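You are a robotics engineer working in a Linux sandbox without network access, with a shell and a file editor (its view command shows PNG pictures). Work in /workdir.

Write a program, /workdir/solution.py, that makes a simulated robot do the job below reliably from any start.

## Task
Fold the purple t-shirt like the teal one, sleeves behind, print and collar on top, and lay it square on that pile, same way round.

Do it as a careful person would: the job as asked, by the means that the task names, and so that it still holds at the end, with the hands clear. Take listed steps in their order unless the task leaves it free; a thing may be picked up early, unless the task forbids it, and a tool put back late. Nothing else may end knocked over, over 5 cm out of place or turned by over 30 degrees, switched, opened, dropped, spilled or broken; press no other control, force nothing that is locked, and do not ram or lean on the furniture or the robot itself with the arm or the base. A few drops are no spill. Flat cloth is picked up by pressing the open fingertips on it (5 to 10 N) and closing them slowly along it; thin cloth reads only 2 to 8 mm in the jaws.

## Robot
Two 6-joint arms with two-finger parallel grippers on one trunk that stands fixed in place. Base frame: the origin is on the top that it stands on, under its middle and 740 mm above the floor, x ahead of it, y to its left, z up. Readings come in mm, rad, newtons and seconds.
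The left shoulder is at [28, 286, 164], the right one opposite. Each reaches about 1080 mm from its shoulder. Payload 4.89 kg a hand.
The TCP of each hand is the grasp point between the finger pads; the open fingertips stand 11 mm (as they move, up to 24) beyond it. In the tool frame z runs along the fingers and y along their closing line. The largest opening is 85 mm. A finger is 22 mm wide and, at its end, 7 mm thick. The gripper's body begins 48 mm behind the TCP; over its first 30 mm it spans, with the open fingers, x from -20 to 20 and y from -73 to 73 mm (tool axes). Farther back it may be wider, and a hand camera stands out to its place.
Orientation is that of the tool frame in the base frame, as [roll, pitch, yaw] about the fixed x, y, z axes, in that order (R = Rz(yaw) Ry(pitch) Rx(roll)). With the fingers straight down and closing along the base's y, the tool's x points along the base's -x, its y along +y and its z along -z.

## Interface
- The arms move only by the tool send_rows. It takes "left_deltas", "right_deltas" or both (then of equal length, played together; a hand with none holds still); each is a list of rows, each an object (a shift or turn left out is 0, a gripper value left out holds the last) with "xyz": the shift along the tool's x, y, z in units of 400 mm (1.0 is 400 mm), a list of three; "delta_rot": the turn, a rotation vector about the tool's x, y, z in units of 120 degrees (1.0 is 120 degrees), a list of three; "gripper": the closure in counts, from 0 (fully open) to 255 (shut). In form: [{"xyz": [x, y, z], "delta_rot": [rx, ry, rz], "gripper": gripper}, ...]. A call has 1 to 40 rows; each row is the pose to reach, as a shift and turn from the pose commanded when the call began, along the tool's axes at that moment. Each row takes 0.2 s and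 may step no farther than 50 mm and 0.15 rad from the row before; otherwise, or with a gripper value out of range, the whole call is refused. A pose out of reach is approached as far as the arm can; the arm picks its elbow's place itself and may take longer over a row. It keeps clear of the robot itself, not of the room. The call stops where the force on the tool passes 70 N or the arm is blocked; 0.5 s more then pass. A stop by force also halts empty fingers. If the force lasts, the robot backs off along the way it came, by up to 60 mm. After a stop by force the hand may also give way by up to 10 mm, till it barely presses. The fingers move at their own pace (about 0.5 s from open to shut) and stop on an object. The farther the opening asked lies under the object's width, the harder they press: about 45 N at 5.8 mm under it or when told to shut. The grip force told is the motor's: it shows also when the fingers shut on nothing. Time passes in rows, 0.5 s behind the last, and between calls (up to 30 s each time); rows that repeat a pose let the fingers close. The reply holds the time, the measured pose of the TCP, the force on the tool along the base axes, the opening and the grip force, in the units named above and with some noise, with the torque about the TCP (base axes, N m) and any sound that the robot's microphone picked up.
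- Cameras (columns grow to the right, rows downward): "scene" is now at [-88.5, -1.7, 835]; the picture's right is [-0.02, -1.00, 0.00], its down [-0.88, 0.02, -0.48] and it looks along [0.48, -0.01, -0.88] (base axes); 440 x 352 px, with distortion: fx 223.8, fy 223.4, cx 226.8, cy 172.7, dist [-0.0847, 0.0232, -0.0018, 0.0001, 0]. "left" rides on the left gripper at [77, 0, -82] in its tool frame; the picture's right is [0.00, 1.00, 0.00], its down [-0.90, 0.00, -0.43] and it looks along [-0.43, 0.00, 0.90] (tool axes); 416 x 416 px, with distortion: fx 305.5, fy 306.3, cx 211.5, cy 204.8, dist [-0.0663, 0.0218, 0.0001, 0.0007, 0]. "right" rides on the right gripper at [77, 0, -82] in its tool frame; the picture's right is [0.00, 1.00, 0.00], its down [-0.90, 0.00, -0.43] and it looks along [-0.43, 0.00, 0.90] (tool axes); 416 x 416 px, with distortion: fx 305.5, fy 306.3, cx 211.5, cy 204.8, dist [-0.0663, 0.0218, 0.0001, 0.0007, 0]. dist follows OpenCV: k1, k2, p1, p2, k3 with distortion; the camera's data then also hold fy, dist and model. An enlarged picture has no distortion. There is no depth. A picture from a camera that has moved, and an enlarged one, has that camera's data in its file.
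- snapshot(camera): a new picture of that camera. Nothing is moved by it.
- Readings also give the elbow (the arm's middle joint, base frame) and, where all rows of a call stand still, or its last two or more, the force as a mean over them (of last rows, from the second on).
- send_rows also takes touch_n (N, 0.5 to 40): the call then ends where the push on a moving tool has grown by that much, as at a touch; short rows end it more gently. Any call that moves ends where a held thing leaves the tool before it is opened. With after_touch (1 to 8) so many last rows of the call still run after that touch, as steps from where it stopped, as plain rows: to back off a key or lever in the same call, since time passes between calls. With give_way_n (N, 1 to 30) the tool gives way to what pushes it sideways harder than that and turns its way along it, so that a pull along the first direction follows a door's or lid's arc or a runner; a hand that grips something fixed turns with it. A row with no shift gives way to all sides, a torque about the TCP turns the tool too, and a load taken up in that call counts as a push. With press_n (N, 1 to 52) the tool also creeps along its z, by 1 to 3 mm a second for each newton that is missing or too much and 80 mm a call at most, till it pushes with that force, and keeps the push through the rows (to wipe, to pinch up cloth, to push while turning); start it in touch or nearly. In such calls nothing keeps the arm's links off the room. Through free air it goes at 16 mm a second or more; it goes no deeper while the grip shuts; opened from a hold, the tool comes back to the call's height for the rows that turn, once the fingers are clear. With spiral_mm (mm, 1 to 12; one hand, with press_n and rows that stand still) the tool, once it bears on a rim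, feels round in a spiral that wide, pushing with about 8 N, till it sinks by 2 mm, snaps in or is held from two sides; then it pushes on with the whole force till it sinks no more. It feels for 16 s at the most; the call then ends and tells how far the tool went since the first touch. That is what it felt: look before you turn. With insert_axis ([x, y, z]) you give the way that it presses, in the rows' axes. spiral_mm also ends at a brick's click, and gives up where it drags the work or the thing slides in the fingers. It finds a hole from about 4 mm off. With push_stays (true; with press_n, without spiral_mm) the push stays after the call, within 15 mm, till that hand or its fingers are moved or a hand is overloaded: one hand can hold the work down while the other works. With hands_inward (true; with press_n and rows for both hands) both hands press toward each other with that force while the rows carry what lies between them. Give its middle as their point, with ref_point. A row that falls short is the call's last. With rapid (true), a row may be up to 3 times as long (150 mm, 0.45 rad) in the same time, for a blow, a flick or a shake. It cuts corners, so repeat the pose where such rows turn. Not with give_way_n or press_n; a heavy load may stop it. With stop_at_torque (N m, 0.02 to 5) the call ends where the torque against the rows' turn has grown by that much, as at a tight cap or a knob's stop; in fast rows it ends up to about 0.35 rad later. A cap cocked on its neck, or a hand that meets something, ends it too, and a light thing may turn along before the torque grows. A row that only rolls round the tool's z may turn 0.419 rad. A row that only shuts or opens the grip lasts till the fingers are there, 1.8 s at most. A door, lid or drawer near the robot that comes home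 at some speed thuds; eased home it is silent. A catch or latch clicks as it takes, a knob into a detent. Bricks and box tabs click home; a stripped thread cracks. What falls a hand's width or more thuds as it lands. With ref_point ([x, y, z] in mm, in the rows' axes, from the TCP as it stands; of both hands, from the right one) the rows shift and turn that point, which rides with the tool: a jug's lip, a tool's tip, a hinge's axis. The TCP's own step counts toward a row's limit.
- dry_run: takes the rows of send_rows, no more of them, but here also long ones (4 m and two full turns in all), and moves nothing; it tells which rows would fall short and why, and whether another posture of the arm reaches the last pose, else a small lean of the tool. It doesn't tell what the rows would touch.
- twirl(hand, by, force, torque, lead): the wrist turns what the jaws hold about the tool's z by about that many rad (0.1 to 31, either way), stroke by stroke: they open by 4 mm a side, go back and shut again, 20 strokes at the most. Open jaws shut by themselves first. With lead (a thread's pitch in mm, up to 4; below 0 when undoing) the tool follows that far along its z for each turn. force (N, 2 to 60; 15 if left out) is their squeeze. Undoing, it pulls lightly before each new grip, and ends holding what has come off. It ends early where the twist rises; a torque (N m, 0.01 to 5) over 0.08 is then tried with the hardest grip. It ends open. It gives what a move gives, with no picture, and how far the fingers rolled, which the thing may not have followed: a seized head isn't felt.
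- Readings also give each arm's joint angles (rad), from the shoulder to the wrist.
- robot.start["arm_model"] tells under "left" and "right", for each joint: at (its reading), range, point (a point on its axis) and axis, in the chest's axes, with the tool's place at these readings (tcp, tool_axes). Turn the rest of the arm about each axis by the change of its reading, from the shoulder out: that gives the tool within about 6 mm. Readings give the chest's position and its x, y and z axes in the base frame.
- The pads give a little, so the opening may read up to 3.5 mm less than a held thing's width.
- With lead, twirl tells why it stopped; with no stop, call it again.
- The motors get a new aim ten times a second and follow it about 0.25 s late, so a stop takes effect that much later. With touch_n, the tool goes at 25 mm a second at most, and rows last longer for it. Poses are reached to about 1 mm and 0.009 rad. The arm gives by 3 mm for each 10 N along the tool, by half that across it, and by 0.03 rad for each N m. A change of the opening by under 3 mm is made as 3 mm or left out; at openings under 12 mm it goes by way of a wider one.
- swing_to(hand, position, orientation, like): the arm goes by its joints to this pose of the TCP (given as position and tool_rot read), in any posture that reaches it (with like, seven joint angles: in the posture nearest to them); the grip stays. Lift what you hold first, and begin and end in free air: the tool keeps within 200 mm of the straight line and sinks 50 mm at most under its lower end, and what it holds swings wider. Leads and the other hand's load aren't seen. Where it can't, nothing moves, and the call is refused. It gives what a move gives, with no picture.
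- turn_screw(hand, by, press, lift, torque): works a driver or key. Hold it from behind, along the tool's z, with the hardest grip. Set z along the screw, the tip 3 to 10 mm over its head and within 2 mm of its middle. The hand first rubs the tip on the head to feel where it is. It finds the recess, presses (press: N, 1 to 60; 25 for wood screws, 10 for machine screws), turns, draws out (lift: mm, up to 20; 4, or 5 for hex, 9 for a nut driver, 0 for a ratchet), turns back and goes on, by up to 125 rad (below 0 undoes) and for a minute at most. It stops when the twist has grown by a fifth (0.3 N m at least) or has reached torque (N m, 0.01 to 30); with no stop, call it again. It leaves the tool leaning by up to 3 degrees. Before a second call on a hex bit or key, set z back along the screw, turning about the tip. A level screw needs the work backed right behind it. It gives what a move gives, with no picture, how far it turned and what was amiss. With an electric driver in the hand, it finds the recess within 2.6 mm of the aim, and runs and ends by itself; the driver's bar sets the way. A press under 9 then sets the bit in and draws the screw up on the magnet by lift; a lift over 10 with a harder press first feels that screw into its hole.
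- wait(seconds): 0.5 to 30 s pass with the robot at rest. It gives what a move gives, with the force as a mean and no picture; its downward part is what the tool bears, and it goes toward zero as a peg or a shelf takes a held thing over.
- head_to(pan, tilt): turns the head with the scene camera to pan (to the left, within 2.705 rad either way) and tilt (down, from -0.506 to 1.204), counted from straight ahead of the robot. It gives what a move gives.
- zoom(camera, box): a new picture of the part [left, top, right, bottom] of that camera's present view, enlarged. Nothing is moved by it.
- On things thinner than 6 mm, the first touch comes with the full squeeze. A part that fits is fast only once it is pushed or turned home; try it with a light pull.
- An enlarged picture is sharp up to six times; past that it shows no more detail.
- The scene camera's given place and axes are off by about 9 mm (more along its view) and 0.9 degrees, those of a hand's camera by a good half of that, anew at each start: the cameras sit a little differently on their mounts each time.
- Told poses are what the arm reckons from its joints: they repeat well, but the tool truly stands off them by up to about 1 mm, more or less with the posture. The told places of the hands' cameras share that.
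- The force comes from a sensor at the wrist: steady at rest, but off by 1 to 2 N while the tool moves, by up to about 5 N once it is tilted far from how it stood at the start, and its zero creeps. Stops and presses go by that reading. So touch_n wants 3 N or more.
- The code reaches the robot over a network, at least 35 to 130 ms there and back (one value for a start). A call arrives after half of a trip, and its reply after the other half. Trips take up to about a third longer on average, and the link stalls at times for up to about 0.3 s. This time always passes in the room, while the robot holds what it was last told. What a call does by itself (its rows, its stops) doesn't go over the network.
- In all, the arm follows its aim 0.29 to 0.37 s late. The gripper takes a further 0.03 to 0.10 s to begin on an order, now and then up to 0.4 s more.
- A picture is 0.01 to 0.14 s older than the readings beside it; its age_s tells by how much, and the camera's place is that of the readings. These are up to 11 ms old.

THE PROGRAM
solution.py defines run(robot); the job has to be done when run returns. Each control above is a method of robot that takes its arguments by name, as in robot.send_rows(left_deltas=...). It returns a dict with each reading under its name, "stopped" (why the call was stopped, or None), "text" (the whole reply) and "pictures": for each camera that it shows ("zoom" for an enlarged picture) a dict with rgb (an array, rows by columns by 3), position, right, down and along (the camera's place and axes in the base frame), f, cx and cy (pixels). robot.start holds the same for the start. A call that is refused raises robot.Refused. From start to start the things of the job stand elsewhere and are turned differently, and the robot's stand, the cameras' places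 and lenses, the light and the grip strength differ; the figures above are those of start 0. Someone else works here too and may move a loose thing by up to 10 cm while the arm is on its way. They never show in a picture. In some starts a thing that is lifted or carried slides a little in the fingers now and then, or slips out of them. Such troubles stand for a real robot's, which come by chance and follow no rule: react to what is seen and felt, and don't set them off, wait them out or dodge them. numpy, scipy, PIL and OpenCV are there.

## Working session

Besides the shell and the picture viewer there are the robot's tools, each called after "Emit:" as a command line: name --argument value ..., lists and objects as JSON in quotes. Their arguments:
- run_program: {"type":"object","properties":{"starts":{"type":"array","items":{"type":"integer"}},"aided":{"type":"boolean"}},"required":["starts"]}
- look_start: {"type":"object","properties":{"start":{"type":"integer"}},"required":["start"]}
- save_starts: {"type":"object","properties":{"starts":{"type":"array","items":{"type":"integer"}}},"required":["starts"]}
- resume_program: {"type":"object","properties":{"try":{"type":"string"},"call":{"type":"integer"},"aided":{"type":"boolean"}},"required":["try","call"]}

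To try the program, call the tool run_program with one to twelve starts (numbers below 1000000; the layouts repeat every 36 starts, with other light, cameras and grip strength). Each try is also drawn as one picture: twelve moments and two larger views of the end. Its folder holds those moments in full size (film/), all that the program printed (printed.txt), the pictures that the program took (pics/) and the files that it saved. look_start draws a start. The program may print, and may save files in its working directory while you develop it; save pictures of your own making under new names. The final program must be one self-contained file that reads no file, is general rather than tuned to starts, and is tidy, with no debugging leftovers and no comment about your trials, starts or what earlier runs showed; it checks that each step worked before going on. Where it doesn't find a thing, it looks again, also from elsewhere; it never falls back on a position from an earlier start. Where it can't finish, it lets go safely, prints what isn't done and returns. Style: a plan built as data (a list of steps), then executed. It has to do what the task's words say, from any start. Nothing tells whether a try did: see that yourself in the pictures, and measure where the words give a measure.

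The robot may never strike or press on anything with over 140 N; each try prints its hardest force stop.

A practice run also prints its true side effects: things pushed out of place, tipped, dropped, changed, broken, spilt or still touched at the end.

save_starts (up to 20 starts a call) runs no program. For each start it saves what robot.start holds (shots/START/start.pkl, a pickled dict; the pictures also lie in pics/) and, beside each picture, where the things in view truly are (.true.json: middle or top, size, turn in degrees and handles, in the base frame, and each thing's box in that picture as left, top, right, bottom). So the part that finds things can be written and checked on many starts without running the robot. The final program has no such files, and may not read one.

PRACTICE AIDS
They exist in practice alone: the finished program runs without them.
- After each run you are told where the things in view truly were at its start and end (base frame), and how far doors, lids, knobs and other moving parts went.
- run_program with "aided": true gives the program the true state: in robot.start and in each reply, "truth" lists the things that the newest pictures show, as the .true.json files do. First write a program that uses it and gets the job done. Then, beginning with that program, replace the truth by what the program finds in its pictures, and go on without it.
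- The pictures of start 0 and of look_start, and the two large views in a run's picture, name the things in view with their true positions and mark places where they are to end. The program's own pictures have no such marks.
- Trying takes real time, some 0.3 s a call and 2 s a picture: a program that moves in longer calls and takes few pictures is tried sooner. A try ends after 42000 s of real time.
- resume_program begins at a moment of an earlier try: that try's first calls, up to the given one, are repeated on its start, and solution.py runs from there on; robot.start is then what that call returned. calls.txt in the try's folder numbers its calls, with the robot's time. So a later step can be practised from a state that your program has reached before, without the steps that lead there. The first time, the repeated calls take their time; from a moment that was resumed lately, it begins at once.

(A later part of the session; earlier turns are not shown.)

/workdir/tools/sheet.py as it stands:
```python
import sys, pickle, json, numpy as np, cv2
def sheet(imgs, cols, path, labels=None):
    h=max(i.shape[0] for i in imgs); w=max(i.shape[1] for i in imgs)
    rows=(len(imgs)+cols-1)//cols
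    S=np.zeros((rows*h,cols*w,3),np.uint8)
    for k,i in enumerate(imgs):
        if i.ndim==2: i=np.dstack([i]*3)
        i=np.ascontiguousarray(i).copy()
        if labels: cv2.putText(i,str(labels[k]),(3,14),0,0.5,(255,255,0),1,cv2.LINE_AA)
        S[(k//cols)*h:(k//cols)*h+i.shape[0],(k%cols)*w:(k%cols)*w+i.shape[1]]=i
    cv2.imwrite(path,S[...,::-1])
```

View /workdir/view/a.png

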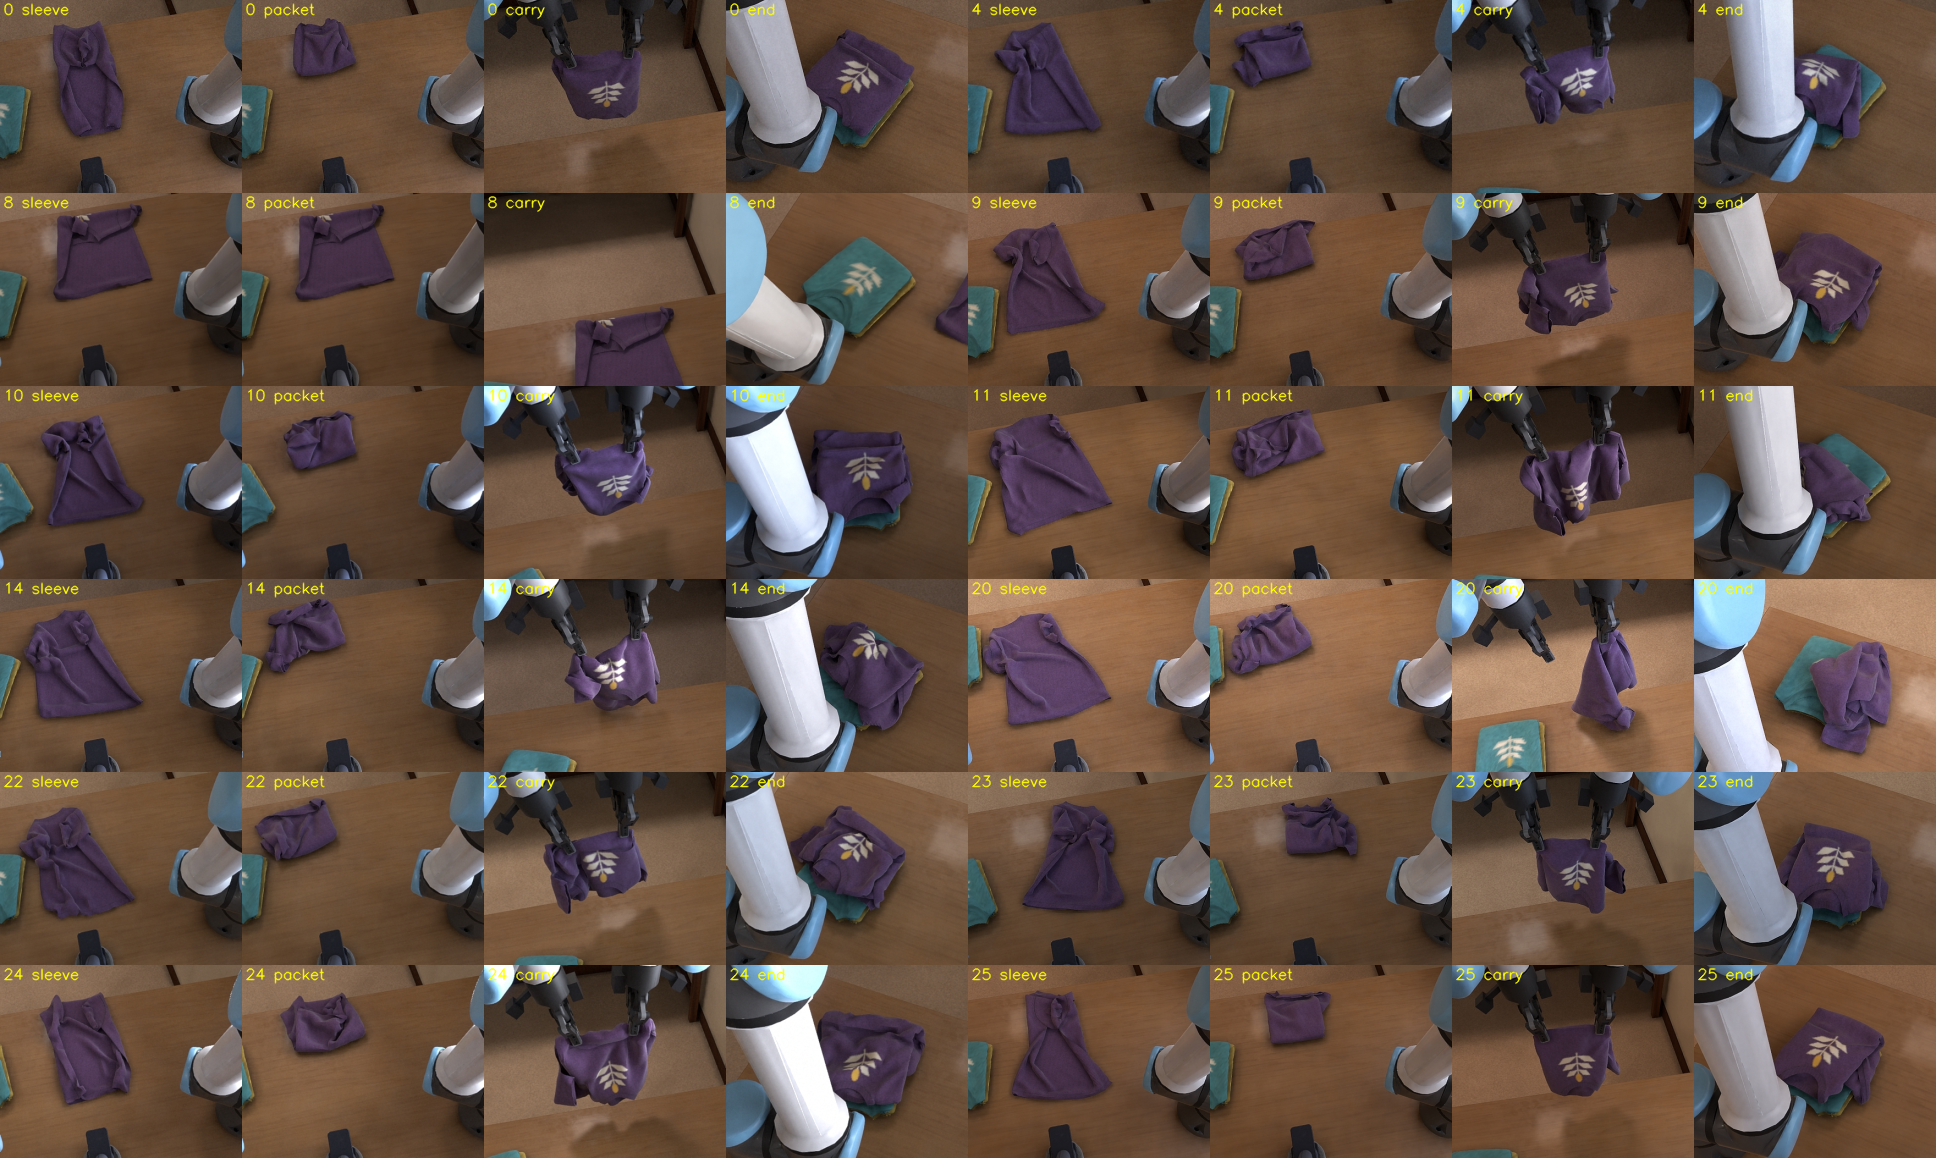

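```bash
cd /workdir; ls; ls runs | head -80; cat src/dev.py
```

```text
__pycache__
exp
kept.pkl
log.txt
pics
runs
shots
solution.py
src
start0
tools
view
002_start1
004_start0
005_start0
006_start0
007_start0
007_start1
007_start11
007_start8
008_start0
008_start1
008_start10
008_start11
008_start22
008_start23
008_start24
008_start8
009_start0
009_start10
009_start11
009_start14
009_start20
009_start22
009_start23
009_start24
009_start25
009_start4
009_start8
009_start9
010_start0
010_start10
010_start11
010_start14
010_start20
010_start22
010_start23
010_start24
010_start25
010_start4
010_start8
010_start9
import time
import cv2
import numpy as np
from scipy.spatial.transform import Rotation as Rot, Slerp

_out=open('log.txt','w')
def log(*a): print(*a,file=_out,flush=True)
HANDS = ('left', 'right')
DOWN = Rot.from_matrix(np.diag([-1., 1, -1]))
def down(yaw=0.0, pitch=0.0, roll=0.0):
    return Rot.from_euler('z', yaw) * Rot.from_euler('y', pitch) * Rot.from_euler('x', roll) * DOWN
def frame(z, x):
    z=np.array(z,float); z/=np.linalg.norm(z); x=np.array(x,float); x-=z*(x@z); x/=np.linalg.norm(x)
    return Rot.from_matrix(np.c_[x,np.cross(z,x),z])
def V(*a): return np.array(a,float)
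def project(p,P):
    d=np.asarray(P,float)-p['position']
    z=d@p['along']; x=d@p['right']/z; y=d@p['down']/z
    if 'dist' in p:
        k1,k2,p1,p2,k3=p['dist']; r=x*x+y*y; s=1+k1*r+k2*r*r+k3*r**3
        x,y=x*s+2*p1*x*y+p2*(r+2*x*x),y*s+p1*(r+2*y*y)+2*p2*x*y
    return np.stack([p['f']*x+p['cx'],p.get('fy',p['f'])*y+p['cy']],-1)

class R:
    def __init__(s, robot):
        s.r=robot; s.last=robot.start; s.cmd={}; s.t0=time.time(); s.cam=dict(robot.start.get('pictures',{}))
        for h in HANDS: s.sync(h)
    def meas(s,h): return np.array(s.last[h+'_position']),Rot.from_euler('xyz',s.last[h+'_tool_rot'])
    def sync(s,h): s.cmd[h]=s.meas(h)
    def say(s,tag,hs=HANDS):
        l=s.last
        log(tag,'t',l['clock'],'real',round(time.time()-s.t0),'stop',l['stopped'],*[f"{h[0]} {l[h+'_position']} F{l[h+'_contact_force']} w{l[h+'_width']} g{l[h+'_finger_force']}" for h in hs])
        extra=[x for x in l['text'].split('\n') if not x.startswith(('left','right','clock','chest','head pan'))]
        if extra: log('    ',extra)
    def rows(s, paths, **kw):
        """paths: hand -> list of (p, r, grip)"""
        n=max(len(v) for v in paths.values())
        for i in range(0,n,40):
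            a={}
            for h,L in paths.items():
                L=(L+[L[-1]]*n)[i:min(n,i+40)]
                p0,r0=s.cmd[h]
                a[h+'_deltas']=[dict(xyz=list(r0.inv().apply(p-p0)/400),delta_rot=list((r0.inv()*r).as_rotvec()/np.radians(120)),**({} if g is None else {'gripper':int(g)})) for p,r,g in L]
                s.cmd[h]=(L[-1][0],L[-1][1])
            s.last=s.r.send_rows(**a,**kw)
            for h in paths:
                if np.linalg.norm(s.meas(h)[0]-s.cmd[h][0])>12 and 'press_n' not in kw: print('SHORT',h,s.last['clock'],s.cmd[h][0].round(),s.last[h+'_position'],s.last['stopped'])
                if s.last['stopped'] or 'press_n' in kw or np.linalg.norm(s.meas(h)[0]-s.cmd[h][0])>6: s.sync(h)
            if s.last['stopped']: break
        s.say('rows %d'%n,list(paths))
        return s.last
    def go(s, *ways, step=40, turn=0.13, grip=None, hold=0, **kw):
        """each way: hand -> (p, r)"""
        hs=[h for h in HANDS if any(h in w for w in ways)]
        cur={h:s.cmd[h] for h in hs}; P={h:[] for h in hs}
        for w in ways:
            g={h:(np.array(w[h][0],float) if w[h][0] is not None else cur[h][0],w[h][1] if w[h][1] is not None else cur[h][1]) if h in w else cur[h] for h in hs}
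            g={h:(p,lean(h,p,q)) for h,(p,q) in g.items()}
            n=max([1]+[int(np.ceil(max(np.linalg.norm(g[h][0]-cur[h][0])/w.get('step',step),(cur[h][1].inv()*g[h][1]).magnitude()/turn))) for h in hs])
            for h in hs:
                rv=(cur[h][1].inv()*g[h][1]).as_rotvec()
                gg=w.get('grip',grip); gg=gg.get(h) if isinstance(gg,dict) else gg
                P[h]+=[(cur[h][0]+(g[h][0]-cur[h][0])*k/n,cur[h][1]*Rot.from_rotvec(rv*k/n),gg) for k in range(1,n+1)]
            cur=g
        for h in hs: P[h]+=[P[h][-1][:2]+(None,)]*hold
        return s.rows(P,**kw)
    def grip(s,hs,a,b=None,n=1,hold=0,**kw):
        if isinstance(hs,str): hs=[hs]
        G=[a] if b is None else list(np.linspace(a,b,n))
        G+=[None]*hold
        return s.rows({h:[(*s.cmd[h],g) for g in G] for h in hs},**kw)
    def snap(s,c):
        r=s.r.snapshot(camera=c); s.cam[c]=r['pictures'][c]
        if 'truth' in r: s.truth=r['truth']; s.tr()
        s.keep(c,s.cam[c])
        return s.cam[c]
    def tr(s):
        T=s.truth['things'] if isinstance(s.truth,dict) else s.truth
        for t in T:
            if 'purple' in t['name']: s.shirt=t; log('   TRUE',np.array(t['own_corners']).astype(int).tolist(),'neck',t['neck'],t['lies_open'])
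    def zoom(s,c,P):
        if c not in s.cam: s.snap(c)
        u=project(s.cam[c],np.array(P,float)); lo=u.min(0); hi=u.max(0); H,W=s.cam[c]['rgb'].shape[:2]
        box=[int(max(0,lo[0])),int(max(0,lo[1])),int(min(W,hi[0]+1)),int(min(H,hi[1]+1))]
        r=s.r.zoom(camera=c,box=box)
        if 'truth' in r: s.truth=r['truth']; s.tr()
        s.keep('z'+c,r['pictures']['zoom'])
        return r['pictures']['zoom']
    def keep(s,c,p):
        import pickle
        s.kept=getattr(s,'kept',[])+[dict(cam=c,tag=getattr(s,'tag',''),pic=p,truth=getattr(s,'shirt',None),cmd={h:s.meas(h) for h in HANDS},t=s.last['clock'])]
        pickle.dump(s.kept,open('kept.pkl','wb'))
def cube(c,r):
    return [np.array(c,float)+np.array([a,b,d])*r for a in(-1,1) for b in(-1,1) for d in(-1,1)]

class Chain:
    """Kinematics of one arm."""
    USED=[0,1,3,4,5,6]
    def __init__(s, model, chest):
        u=s.USED
        s.at=np.array(model['at'])[u]; s.lim=np.array(model['range'])[u]
        s.pt=np.array(model['point'])[u]+chest; ax=np.array(model['axis'])[u]; s.ax=ax/np.linalg.norm(ax,axis=1)[:,None]
        s.tcp=np.array(model['tcp'])+chest; s.rot=Rot.from_matrix(np.array(model['tool_axes']).T).as_matrix()
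    def fk(s,q):
        Rs=Rot.from_rotvec(s.ax*(q-s.at)[:,None]).as_matrix()
        Rm=np.eye(3); t=np.zeros(3); P=np.empty((6,3)); A=np.empty((6,3))
        for i in range(6):
            P[i]=Rm@s.pt[i]+t; A[i]=Rm@s.ax[i]
            Rm=Rm@Rs[i]; t=P[i]-Rm@s.pt[i]
        return Rm@s.tcp+t,Rm@s.rot,P,A
    def ik(s,p,r,q):
        Rg=r.as_matrix(); q=q.copy()
        for _ in range(30):
            t,Rm,P,A=s.fk(q)
            e=np.r_[p-t,300*Rot.from_matrix(Rg@Rm.T).as_rotvec()]
            if np.abs(e).max()<0.5: return q
            J=np.r_[np.cross(A,t-P).T,300*A.T]
            d=J.T@np.linalg.solve(J@J.T+25*np.eye(6),e)
            q+=d*min(1,0.4/np.abs(d).max())
        return None
def aim(az,el,spin=0.0):
    """tool pointing at azimuth az, el below horizontal; camera underneath"""
    return Rot.from_euler('z',az)*Rot.from_euler('y',el-np.pi/2)*DOWN*Rot.from_euler('z',spin)

OTHER={'left':'right','right':'left'}; SG={'left':-1,'right':1}
def w2g(w): return int(round(255*(1-w/85)))
def campose(target, dist, az, el, flip=False):
    a=V(np.cos(az)*np.cos(el),np.sin(az)*np.cos(el),-np.sin(el))
    dn=V(np.cos(az)*np.sin(el),np.sin(az)*np.sin(el),np.cos(el))*(-1 if flip else 1)
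    C=np.c_[np.cross(dn,a),dn,a]
    T=np.c_[V(0,1,0),V(-0.9036,0,-0.4284),V(-0.4284,0,0.9036)]
    Rm=Rot.from_matrix(C@T.T)
    return np.array(target)-a*dist-Rm.apply(V(77,0,-82)),Rm
def unit(v): v=np.array(v,float); return v/np.linalg.norm(v)
def XY(p,z=0): return V(p[0],p[1],z)
def pinch(r,G,w=40,z=28,press=7,pre=None):
    """G: hand -> (xy point, rot)"""
    ways=list(pre or [])+[{h:(XY(p,z+55),q) for h,(p,q) in G.items()},{**{h:(XY(p,z),q) for h,(p,q) in G.items()},'step':30}]
    r.go(*ways,grip=w2g(w),step=49)
    g=[None,None]+list(np.linspace(w2g(w),255,5)[1:])
    r.rows({h:[(*r.cmd[h],x) for x in g] for h in G},press_n=press)
    print('pinch',r.tag,[(r.last[h+'_width'],r.last[h+'_position'][2]) for h in G])
def release(r,hs,w=32,up=70,out=None):
    r.rows({h:[(*r.cmd[h],w2g(w))] for h in hs})
    r.go({h:(r.cmd[h][0]+V(0,0,up)+(out[h] if out else 0),None) for h in hs},step=40)
PARK={'left':(V(480,330,300),aim(-1.57,1.3)),'right':(V(480,-450,300),aim(1.57,1.3))}
def look(r,tag,park=True):
    r.tag=tag
    if park: r.go(PARK,step=49)
    r.snap('scene'); r.zoom('scene',[V(x,y,0) for x in(60,640) for y in (-400,200)])
    return np.array(r.shirt['own_corners']),np.array(r.shirt['neck'])
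def arc(r,A,B,H,n=8,Q=None):
    """A,B: hand -> point; elliptic arc of height H"""
    ways=[]
    for t in np.linspace(0,1,n+1)[1:]:
        s=(1-np.cos(np.pi*t))/2
        ways.append({h:(A[h]+(B[h]-A[h])*s+V(0,0,H*np.sin(np.pi*t)),Slerp([0,1],Rot.concatenate([r.cmd[h][1],Q[h]]))(t) if Q else None) for h in A})
    r.go(*ways,step=45,turn=0.145)
def first_part(r,robot,k,edge):
    c=np.array(r.shirt['centre']); n=np.array(r.shirt['neck'])-c
    th=np.arctan2(n[1],n[0])-np.arctan2(-55,25); T=Rot.from_euler('z',th)
    P,yaw=[(V(368,48,0),0.2),(V(355,44,0),0.2),(V(383,50,0),0.2)][k%3]
    P=c*V(1,1,0)+T.apply(P-V(348,-59,0)); yaw+=th
    robot.head_to(pan=-0.1,tilt=0.85)
    H=V(370,-80,620); r.tag='first'
    pinch(r,{'right':(P,down(yaw))},45,27,pre=[{'left':(V(480,230,260),aim(-1.7,0.55)),'right':(XY(P,150),down(yaw))}])
    r.go({'right':(P+V(0,0,200),None)},{'right':(H,down(0.4))},step=49,hold=2)
    for i in range(2):
        r.tag='hang'
        r.snap('scene'); r.zoom('scene',[H+V(0,a,z) for a in(-220,220) for z in (0,-560)]); r.snap('left')
        C=np.array(r.shirt['own_corners'])
        if C[2,2]<100: C=np.array([H,H+V(0,-50,-450),H+V(0,0,-450),H])
        away=C[2]-C[1]; a=np.arctan2(away[1],away[0]); d=(a-np.pi/2+np.pi)%(2*np.pi)-np.pi
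        print('tips',C[1]-H,C[2]-H,round(d,2))
        if abs(d)<1.0 or i: break
        r.go({'right':(H,Rot.from_euler('z',-d+np.sign(d)*0.4)*r.cmd['right'][1])},turn=0.149,hold=4)
    G=C[2]+V(0,0,18); az=-1.57+np.clip(d,-0.4,0.4)
    q=aim(az,0.55); zh=V(np.cos(az),np.sin(az),0)
    r.go({'left':(G-zh*90,q)},step=49,grip=w2g(70))
    r.snap('left'); C=np.array(r.shirt['own_corners'])
    if C[2,2]>100: G=C[2]+V(0,0,18)
    r.go({'left':(G+zh*3,q)},step=35)
    r.grip('left',255)
    D=np.linalg.norm(r.cmd['left'][0]-r.cmd['right'][0]); print('D',D,'w',r.last['left_width'])
    D-=5
    M=V(270,-20,400); ways=[]; qr=r.cmd['right'][1]
    for a in np.linspace(0,1,4)[1:]:
        ang=(1-a)*np.pi/2; d=V(0,np.cos(ang),-np.sin(ang))*D/2*(0.9 if a<1 else 1); m=(1-a)*(H-V(0,0,D/2))+a*M
        ways.append({'left':(m+d,aim(az+(-1.57-az)*a,0.55+a*0.85)),'right':(m-d,qr)})
    r.go(*ways,step=49,hold=1)
    r.tag='spread'
    r.snap('scene'); r.zoom('scene',[M+V(0,a,z) for a in(-300,300) for z in (50,-400)])
    def both(x,y,z,**k): return dict(left=(V(x,y+D/2,z),None),right=(V(x,y-D/2,z),None),**k)
    r.go(both(210,-20,320),both(350,-40,170),both(500,-50,50),both(540,-50,36),step=49)
    release(r,HANDS,50,90,{h:V(0,-SG[h]*40,0) for h in HANDS})

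def lean(h,p,q,dmin=232):
    for _ in range(40):
        d=XY(p-242*q.apply([0,0,1])-V(60,-420*SG[h],0))
        if np.linalg.norm(d)>=dmin: break
        q=Rot.from_rotvec(0.02*unit(np.cross(V(0,0,1),d)))*q
    return q
```

```bash
cd /workdir; cat exp/e5.py; cat tools/mk.sh tools/kept.py tools/geo.py tools/mock.py
```

```text
def run(robot):
    r=R(robot); r.truth=robot.start['truth']; r.tr()
    c=np.array(r.shirt['centre'])
    k=[348,359,340,387,420,369,430,366,370,410,338,295].index(int(c[0]))
    edge=[575,635,600,595,600,610,610,585,625,565,565,565][k]
    pile={0:(256,260,77),1:(283,285,70),2:(285,262,77),3:(307,328,100),4:(299,276,82),5:(421,305,89),6:(314,315,70),7:(273,276,104),8:(259,283,76),9:(240,256,79),10:(286,277,112),11:(265,300,70)}[k]
    first_part(r,robot,k,edge)
    robot.head_to(pan=-0.2,tilt=1.1)
    C,N=look(r,'laid')
    mock=np.linalg.norm(C[0]-C[1])<40 and C[0,2]==1
    if mock: C=V([250,-200,0],[250,100,0],[0,0,0],[0,0,0])
    if abs(np.linalg.norm(C[0]-C[1])-295)>35: print('bad'); return
    u=unit(XY(C[1]-C[0])); v=V(u[1],-u[0],0); th=np.arctan2(v[1],v[0])
    CH={'left':C[1],'right':C[0]}
    diag=k%2
    G={h:(CH[h]+u*SG[h]*(10 if diag else 14)+v*10,aim(th+SG[h]*(0.785 if diag else 1.57),1.57)) for h in HANDS}
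    r.tag='hem'; pinch(r,G,36)
    Wd=np.linalg.norm(XY(G['left'][0]-G['right'][0])); yc=-35
    def both(x,z,w=Wd,**k): return dict(**{h:(V(x,yc-SG[h]*w/2,z),aim(SG[h]*(0.785 if diag else 1.57),1.57 if x>200 else 1.57)) for h in HANDS},**k)
    r.go(both(330,200),both(edge-60,470),step=49,hold=2)
    r.tag='hemhang'; r.snap('scene'); r.zoom('scene',[V(edge-60,yc+a,z) for a in(-300,300) for z in (500,0)])
    xh=max(180,edge-440)
    r.go(both(edge-20,410),both(edge-170,220),both(xh+50,50),both(xh,30),step=45)
    r.tag='hemlaid'; r.snap('scene'); r.zoom('scene',[V(x,y,0) for x in(60,640) for y in (-400,200)])
    var=k//4
    if var==0:
        A={h:r.cmd[h][0] for h in HANDS}
        for h in HANDS:
            arc(r,{h:A[h]},{h:V(xh,yc-SG[h]*48,34)},35,6)
            release(r,[h],30,90,{h:V(0,-SG[h]*60,0)})
    else: release(r,HANDS)
    C,N=look(r,'flat')
    r.go({'right':campose(V(xh+215,yc,0),600,0.0,1.5)},step=49); r.snap('right'); r.go(PARK,step=49)
    if mock: C=V([xh,yc-150,0],[xh,yc+150,0],[xh+340,yc+245,0],[xh+340,yc-245,0]); N=V(xh+420,yc,0)
    v=unit(XY(N-V(xh,yc,0))); u=V(-v[1],v[0],0); O=V(xh-10,yc,0); th=np.arctan2(v[1],v[0])
    def mirror(p,s): return p-u*2*((p-O)@u-s*92)
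    for h,j in (('left',2),('right',3)):
        s=-SG[h]; r.tag='sleeve'
        P=XY(C[j]-v*32-u*s*28)
        pinch(r,{h:(P,down(th))},40)
        B=XY(mirror(P-u*s*15,s),40)
        arc(r,{h:r.cmd[h][0]},{h:B},85,9)
        release(r,[h],40,90,{h:u*(-s)*15})
        r.go({h:PARK[h]},step=49)
        C,N=look(r,'sleeve',False)
        if mock: C=V([xh,yc-150,0],[xh,yc+150,0],[xh+340,yc+245,0],[xh+340,yc-245,0]); N=V(xh+420,yc,0)
    if var>0:
        for h,j in (('left',1),('right',0)):
            s=-SG[h]; r.tag='corner'
            P=XY(C[j]+v*16-u*s*8)
            if var==1: q0=q1=down(th)
            else: q0=aim(th+SG[h]*1.57,1.2); q1=aim(th+SG[h]*1.57,2.2); P=XY(C[j]+v*12-u*s*12)
            pinch(r,{h:(P,q0)},30)
            arc(r,{h:r.cmd[h][0]},{h:XY(O+v*16+u*s*48,34)},35,7,{h:q1})
            release(r,[h],30,90)
            r.go({h:PARK[h]},step=49)
        C,N=look(r,'corners',False)
    r.tag='hemup'
    G={h:(O+v*12-u*SG[h]*68,aim(th+SG[h]*1.57,1.4)) for h in HANDS}
    pinch(r,G,44,32)
    arc(r,{h:r.cmd[h][0] for h in HANDS},{h:XY(O+v*365-u*SG[h]*68,46) for h in HANDS},135,12)
    release(r,HANDS,44,80,{h:v*15 for h in HANDS})
    C,N=look(r,'packet')
    r.go({'right':campose(V(xh+315,yc,0),450,0.0,1.5)},step=49); r.snap('right'); r.go(PARK,step=49)
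    r.tag='carry'
    F=O+v*198
    G={h:(F+v*14-u*SG[h]*66,aim(th+SG[h]*1.57,1.4)) for h in HANDS}
    pinch(r,G,50,36)
    pa=np.radians(pile[2]-90); pv=V(np.cos(pa),np.sin(pa),0); pu=V(-pv[1],pv[0],0); pc=V(pile[0],pile[1],0)
    def at(p,a,z): return {h:(XY(p,z)-V(-np.sin(a),np.cos(a),0)*SG[h]*66,aim(a+SG[h]*1.57,1.4)) for h in HANDS}
    r.go(at(F+v*60,th,170),at(F+v*150,th,310),hold=1)
    r.tag='carry'; r.snap('scene'); r.zoom('scene',cube(XY(F+v*150,180),150))
    robot.head_to(pan=0.4,tilt=1.1)
    r.go(at(pc-pv*60,pa,310),at(pc-pv*90,pa,275),at(pc,pa,190),at(pc+pv*85,pa,100),at(pc+pv*100,pa,78),step=35)
    release(r,HANDS,50,90)
    r.go({'left':(V(600,330,300),None),'right':PARK['right']},step=49)
    r.tag='end'; r.snap('scene'); r.zoom('scene',cube(XY(pc,40),130))
#!/bin/bash
cd /workdir; cat src/dev.py exp/$1.py > solution.py; python3 -m py_compile solution.py; date
import sys,glob,pickle,re; sys.path.insert(0,'/workdir/tools')
from sheet import *
def runs(pre):
    R=sorted(glob.glob('/workdir/runs/*'))
    if pre=='last': pre=R[-1].split('/')[-1][:3]
    return sorted(glob.glob(f'/workdir/runs/{pre}_*'),key=lambda d:int(re.findall(r'start(\d+)',d)[0]))
if __name__=='__main__':
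    sel=[x.split(':') for x in sys.argv[2].split(',')]; cols=int(sys.argv[3]); sc=float(sys.argv[4]) if len(sys.argv)>4 else 1
    I=[];L=[]
    for d in runs(sys.argv[1]):
        K=pickle.load(open(d+'/kept.pkl','rb'))
        for s in sel:
            M=[k for k in K if k['tag']==s[0] and k['cam']==s[1]]
            if len(s)>2: M=M[int(s[2]):][:1]
            for k in M: I.append(cv2.resize(k['pic']['rgb'],None,fx=sc,fy=sc,interpolation=cv2.INTER_AREA)); L.append(d.split('start')[1]+' '+s[0])
    sheet(I,cols,'/workdir/view/a.png',L)
import numpy as np, cv2, json
def load(path):
    p=json.load(open(path+'.json')); p={k:(np.array(v) if isinstance(v,list) else v) for k,v in p.items()}
    p['rgb']=cv2.imread(path+'.png')[...,::-1].copy(); return p
def project(p,P):
    d=np.asarray(P,float)-p['position']
    z=d@p['along']; x=d@p['right']/z; y=d@p['down']/z
    if 'dist' in p:
        k1,k2,p1,p2,k3=p['dist']; r=x*x+y*y; s=1+k1*r+k2*r*r+k3*r**3
        x,y=x*s+2*p1*x*y+p2*(r+2*x*x),y*s+p1*(r+2*y*y)+2*p2*x*y
    u=np.stack([p['f']*x+p['cx'],p.get('fy',p['f'])*y+p['cy']],-1)
    u[z<=1]=-1e4
    return u
def top(p,x0=-350,x1=750,y0=-900,y1=900,res=3,z=0):
    X,Y=np.meshgrid(np.arange(x1,x0,-res),np.arange(y1,y0,-res),indexing='ij')
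    u=project(p,np.stack([X,Y,np.full(X.shape,z)],-1)).astype(np.float32)
    return cv2.remap(p['rgb'],u[...,0],u[...,1],cv2.INTER_LINEAR)
"""Kinematics-only stand-in for the robot: flags rows that break limits."""
import sys,pickle,json,copy,numpy as np
from scipy.spatial.transform import Rotation as Rot
exec(open('/workdir/src/dev.py').read())
class Mock:
    class Refused(Exception): pass
    def __init__(s,n):
        s.start=pickle.load(open(f'/workdir/shots/{n}/start.pkl','rb'))
        s.start['truth']=json.load(open(f'/workdir/shots/{n}/pics/000_scene.true.json'))
        s.C={h:Chain(s.start['arm_model'][h],V(0,0,164)) for h in HANDS}
        s.q={h:s.C[h].at.copy() for h in HANDS}; s.st=copy.deepcopy(s.start); s.t=0
        s.pose={h:(np.array(s.st[h+'_position']),Rot.from_euler('xyz',s.st[h+'_tool_rot'])) for h in HANDS}
    def rep(s):
        for h in HANDS:
            s.st[h+'_position']=list(s.pose[h][0].round(1)); s.st[h+'_tool_rot']=list(s.pose[h][1].as_euler('xyz')); s.st[h+'_width']=4.0
            s.st[h+'_joint angles']=list(np.insert(s.q[h],2,0))
        s.st['clock']=round(s.t,1); s.st['text']=''; s.st['pictures']['zoom']=s.st['pictures']['scene']
        return dict(s.st)
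    def send_rows(s,**k):
        n=0
        for h in HANDS:
            L=k.get(h+'_deltas')
            if not L: continue
            p0,r0=s.pose[h]; pp,rp=p0,r0; n=len(L); assert n<=40; f=3 if k.get('rapid') else 1
            for i,row in enumerate(L):
                p=p0+r0.apply(np.array(row['xyz'])*400); r=r0*Rot.from_rotvec(np.array(row['delta_rot'])*np.radians(120))
                if np.linalg.norm(p-pp)>50.01*f or (rp.inv()*r).magnitude()>0.1501*f: print('!!STEP',h,i,np.linalg.norm(p-pp),(rp.inv()*r).magnitude())
                q=s.C[h].ik(p,r,s.q[h])
                if q is None: print('!!IK',h,i,p.round()); break
                if ((q<s.C[h].lim[:,0]+.02)|(q>s.C[h].lim[:,1]-.02)).any(): print('!!LIM',h,i,p.round(),q.round(2))
                if np.abs(q-s.q[h]).max()>0.6*f: print('!!FAST',h,i,p.round(),(q-s.q[h]).round(2))
                s.q[h]=q; pp,rp=p,r
            s.pose[h]=(p,r)
        s.t+=0.2*n+0.65
        return s.rep()
    def __getattr__(s,a): return lambda **k: s.rep()
if __name__=='__main__':
    for n in sys.argv[1:]:
        g={'__name__':'sol'}; exec(open('/workdir/solution.py').read(),g); g['run'](Mock(int(n)))
```

```bash
cd /workdir; cat tools/sheet.py; ls runs/010_start0; python3 tools/kept.py 010 laid:zscene,hemhang:zscene,flat:zscene 9 0.33; python3 -c "
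from PIL import Image; print(Image.open('view/a.png').size)"
```

```text
import sys, pickle, json, numpy as np, cv2
def sheet(imgs, cols, path, labels=None):
    h=max(i.shape[0] for i in imgs); w=max(i.shape[1] for i in imgs)
    rows=(len(imgs)+cols-1)//cols
    S=np.zeros((rows*h,cols*w,3),np.uint8)
    for k,i in enumerate(imgs):
        if i.ndim==2: i=np.dstack([i]*3)
        i=np.ascontiguousarray(i).copy()
        if labels: cv2.putText(i,str(labels[k]),(3,14),0,0.5,(255,255,0),1,cv2.LINE_AA)
        S[(k//cols)*h:(k//cols)*h+i.shape[0],(k%cols)*w:(k%cols)*w+i.shape[1]]=i
    cv2.imwrite(path,S[...,::-1])
calls.txt
film
film.png
kept.pkl
log.txt
pics
printed.txt
solution.py
(1305, 464)
```

View /workdir/view/a.png

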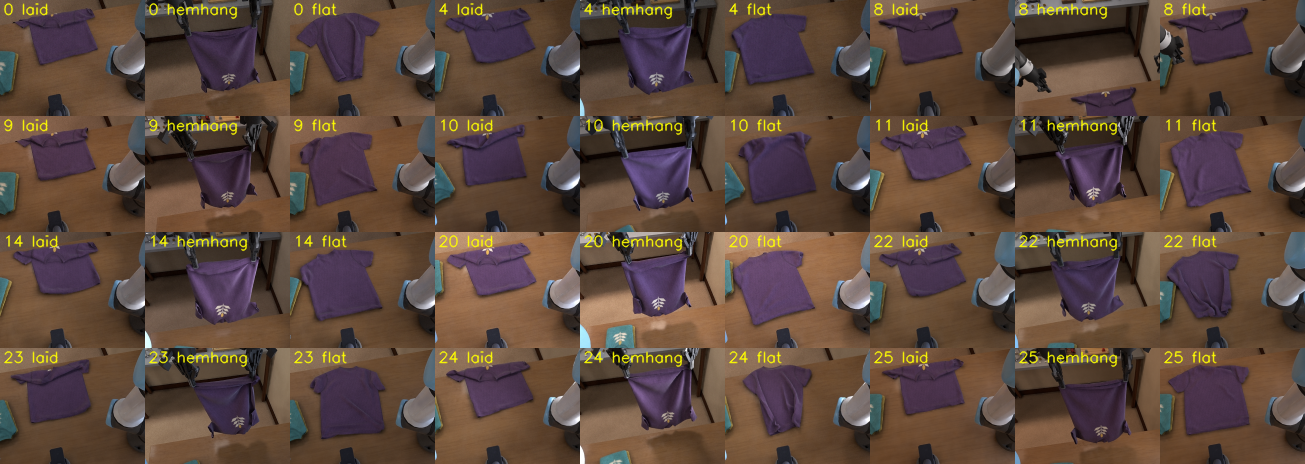

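View /workdir/start0/pics/000_scene.png

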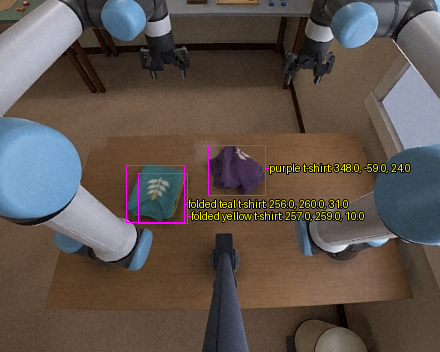

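```bash
cd /workdir; python3 tools/kept.py 010 hemhang:zscene 4 0.9; cp view/a.png view/b.png; python3 tools/kept.py 010 laid:zscene 4 0.9; cp view/a.png view/c.png;  python3 tools/kept.py 010 spread:zscene 4 0.9
```

```text
(no output)
```

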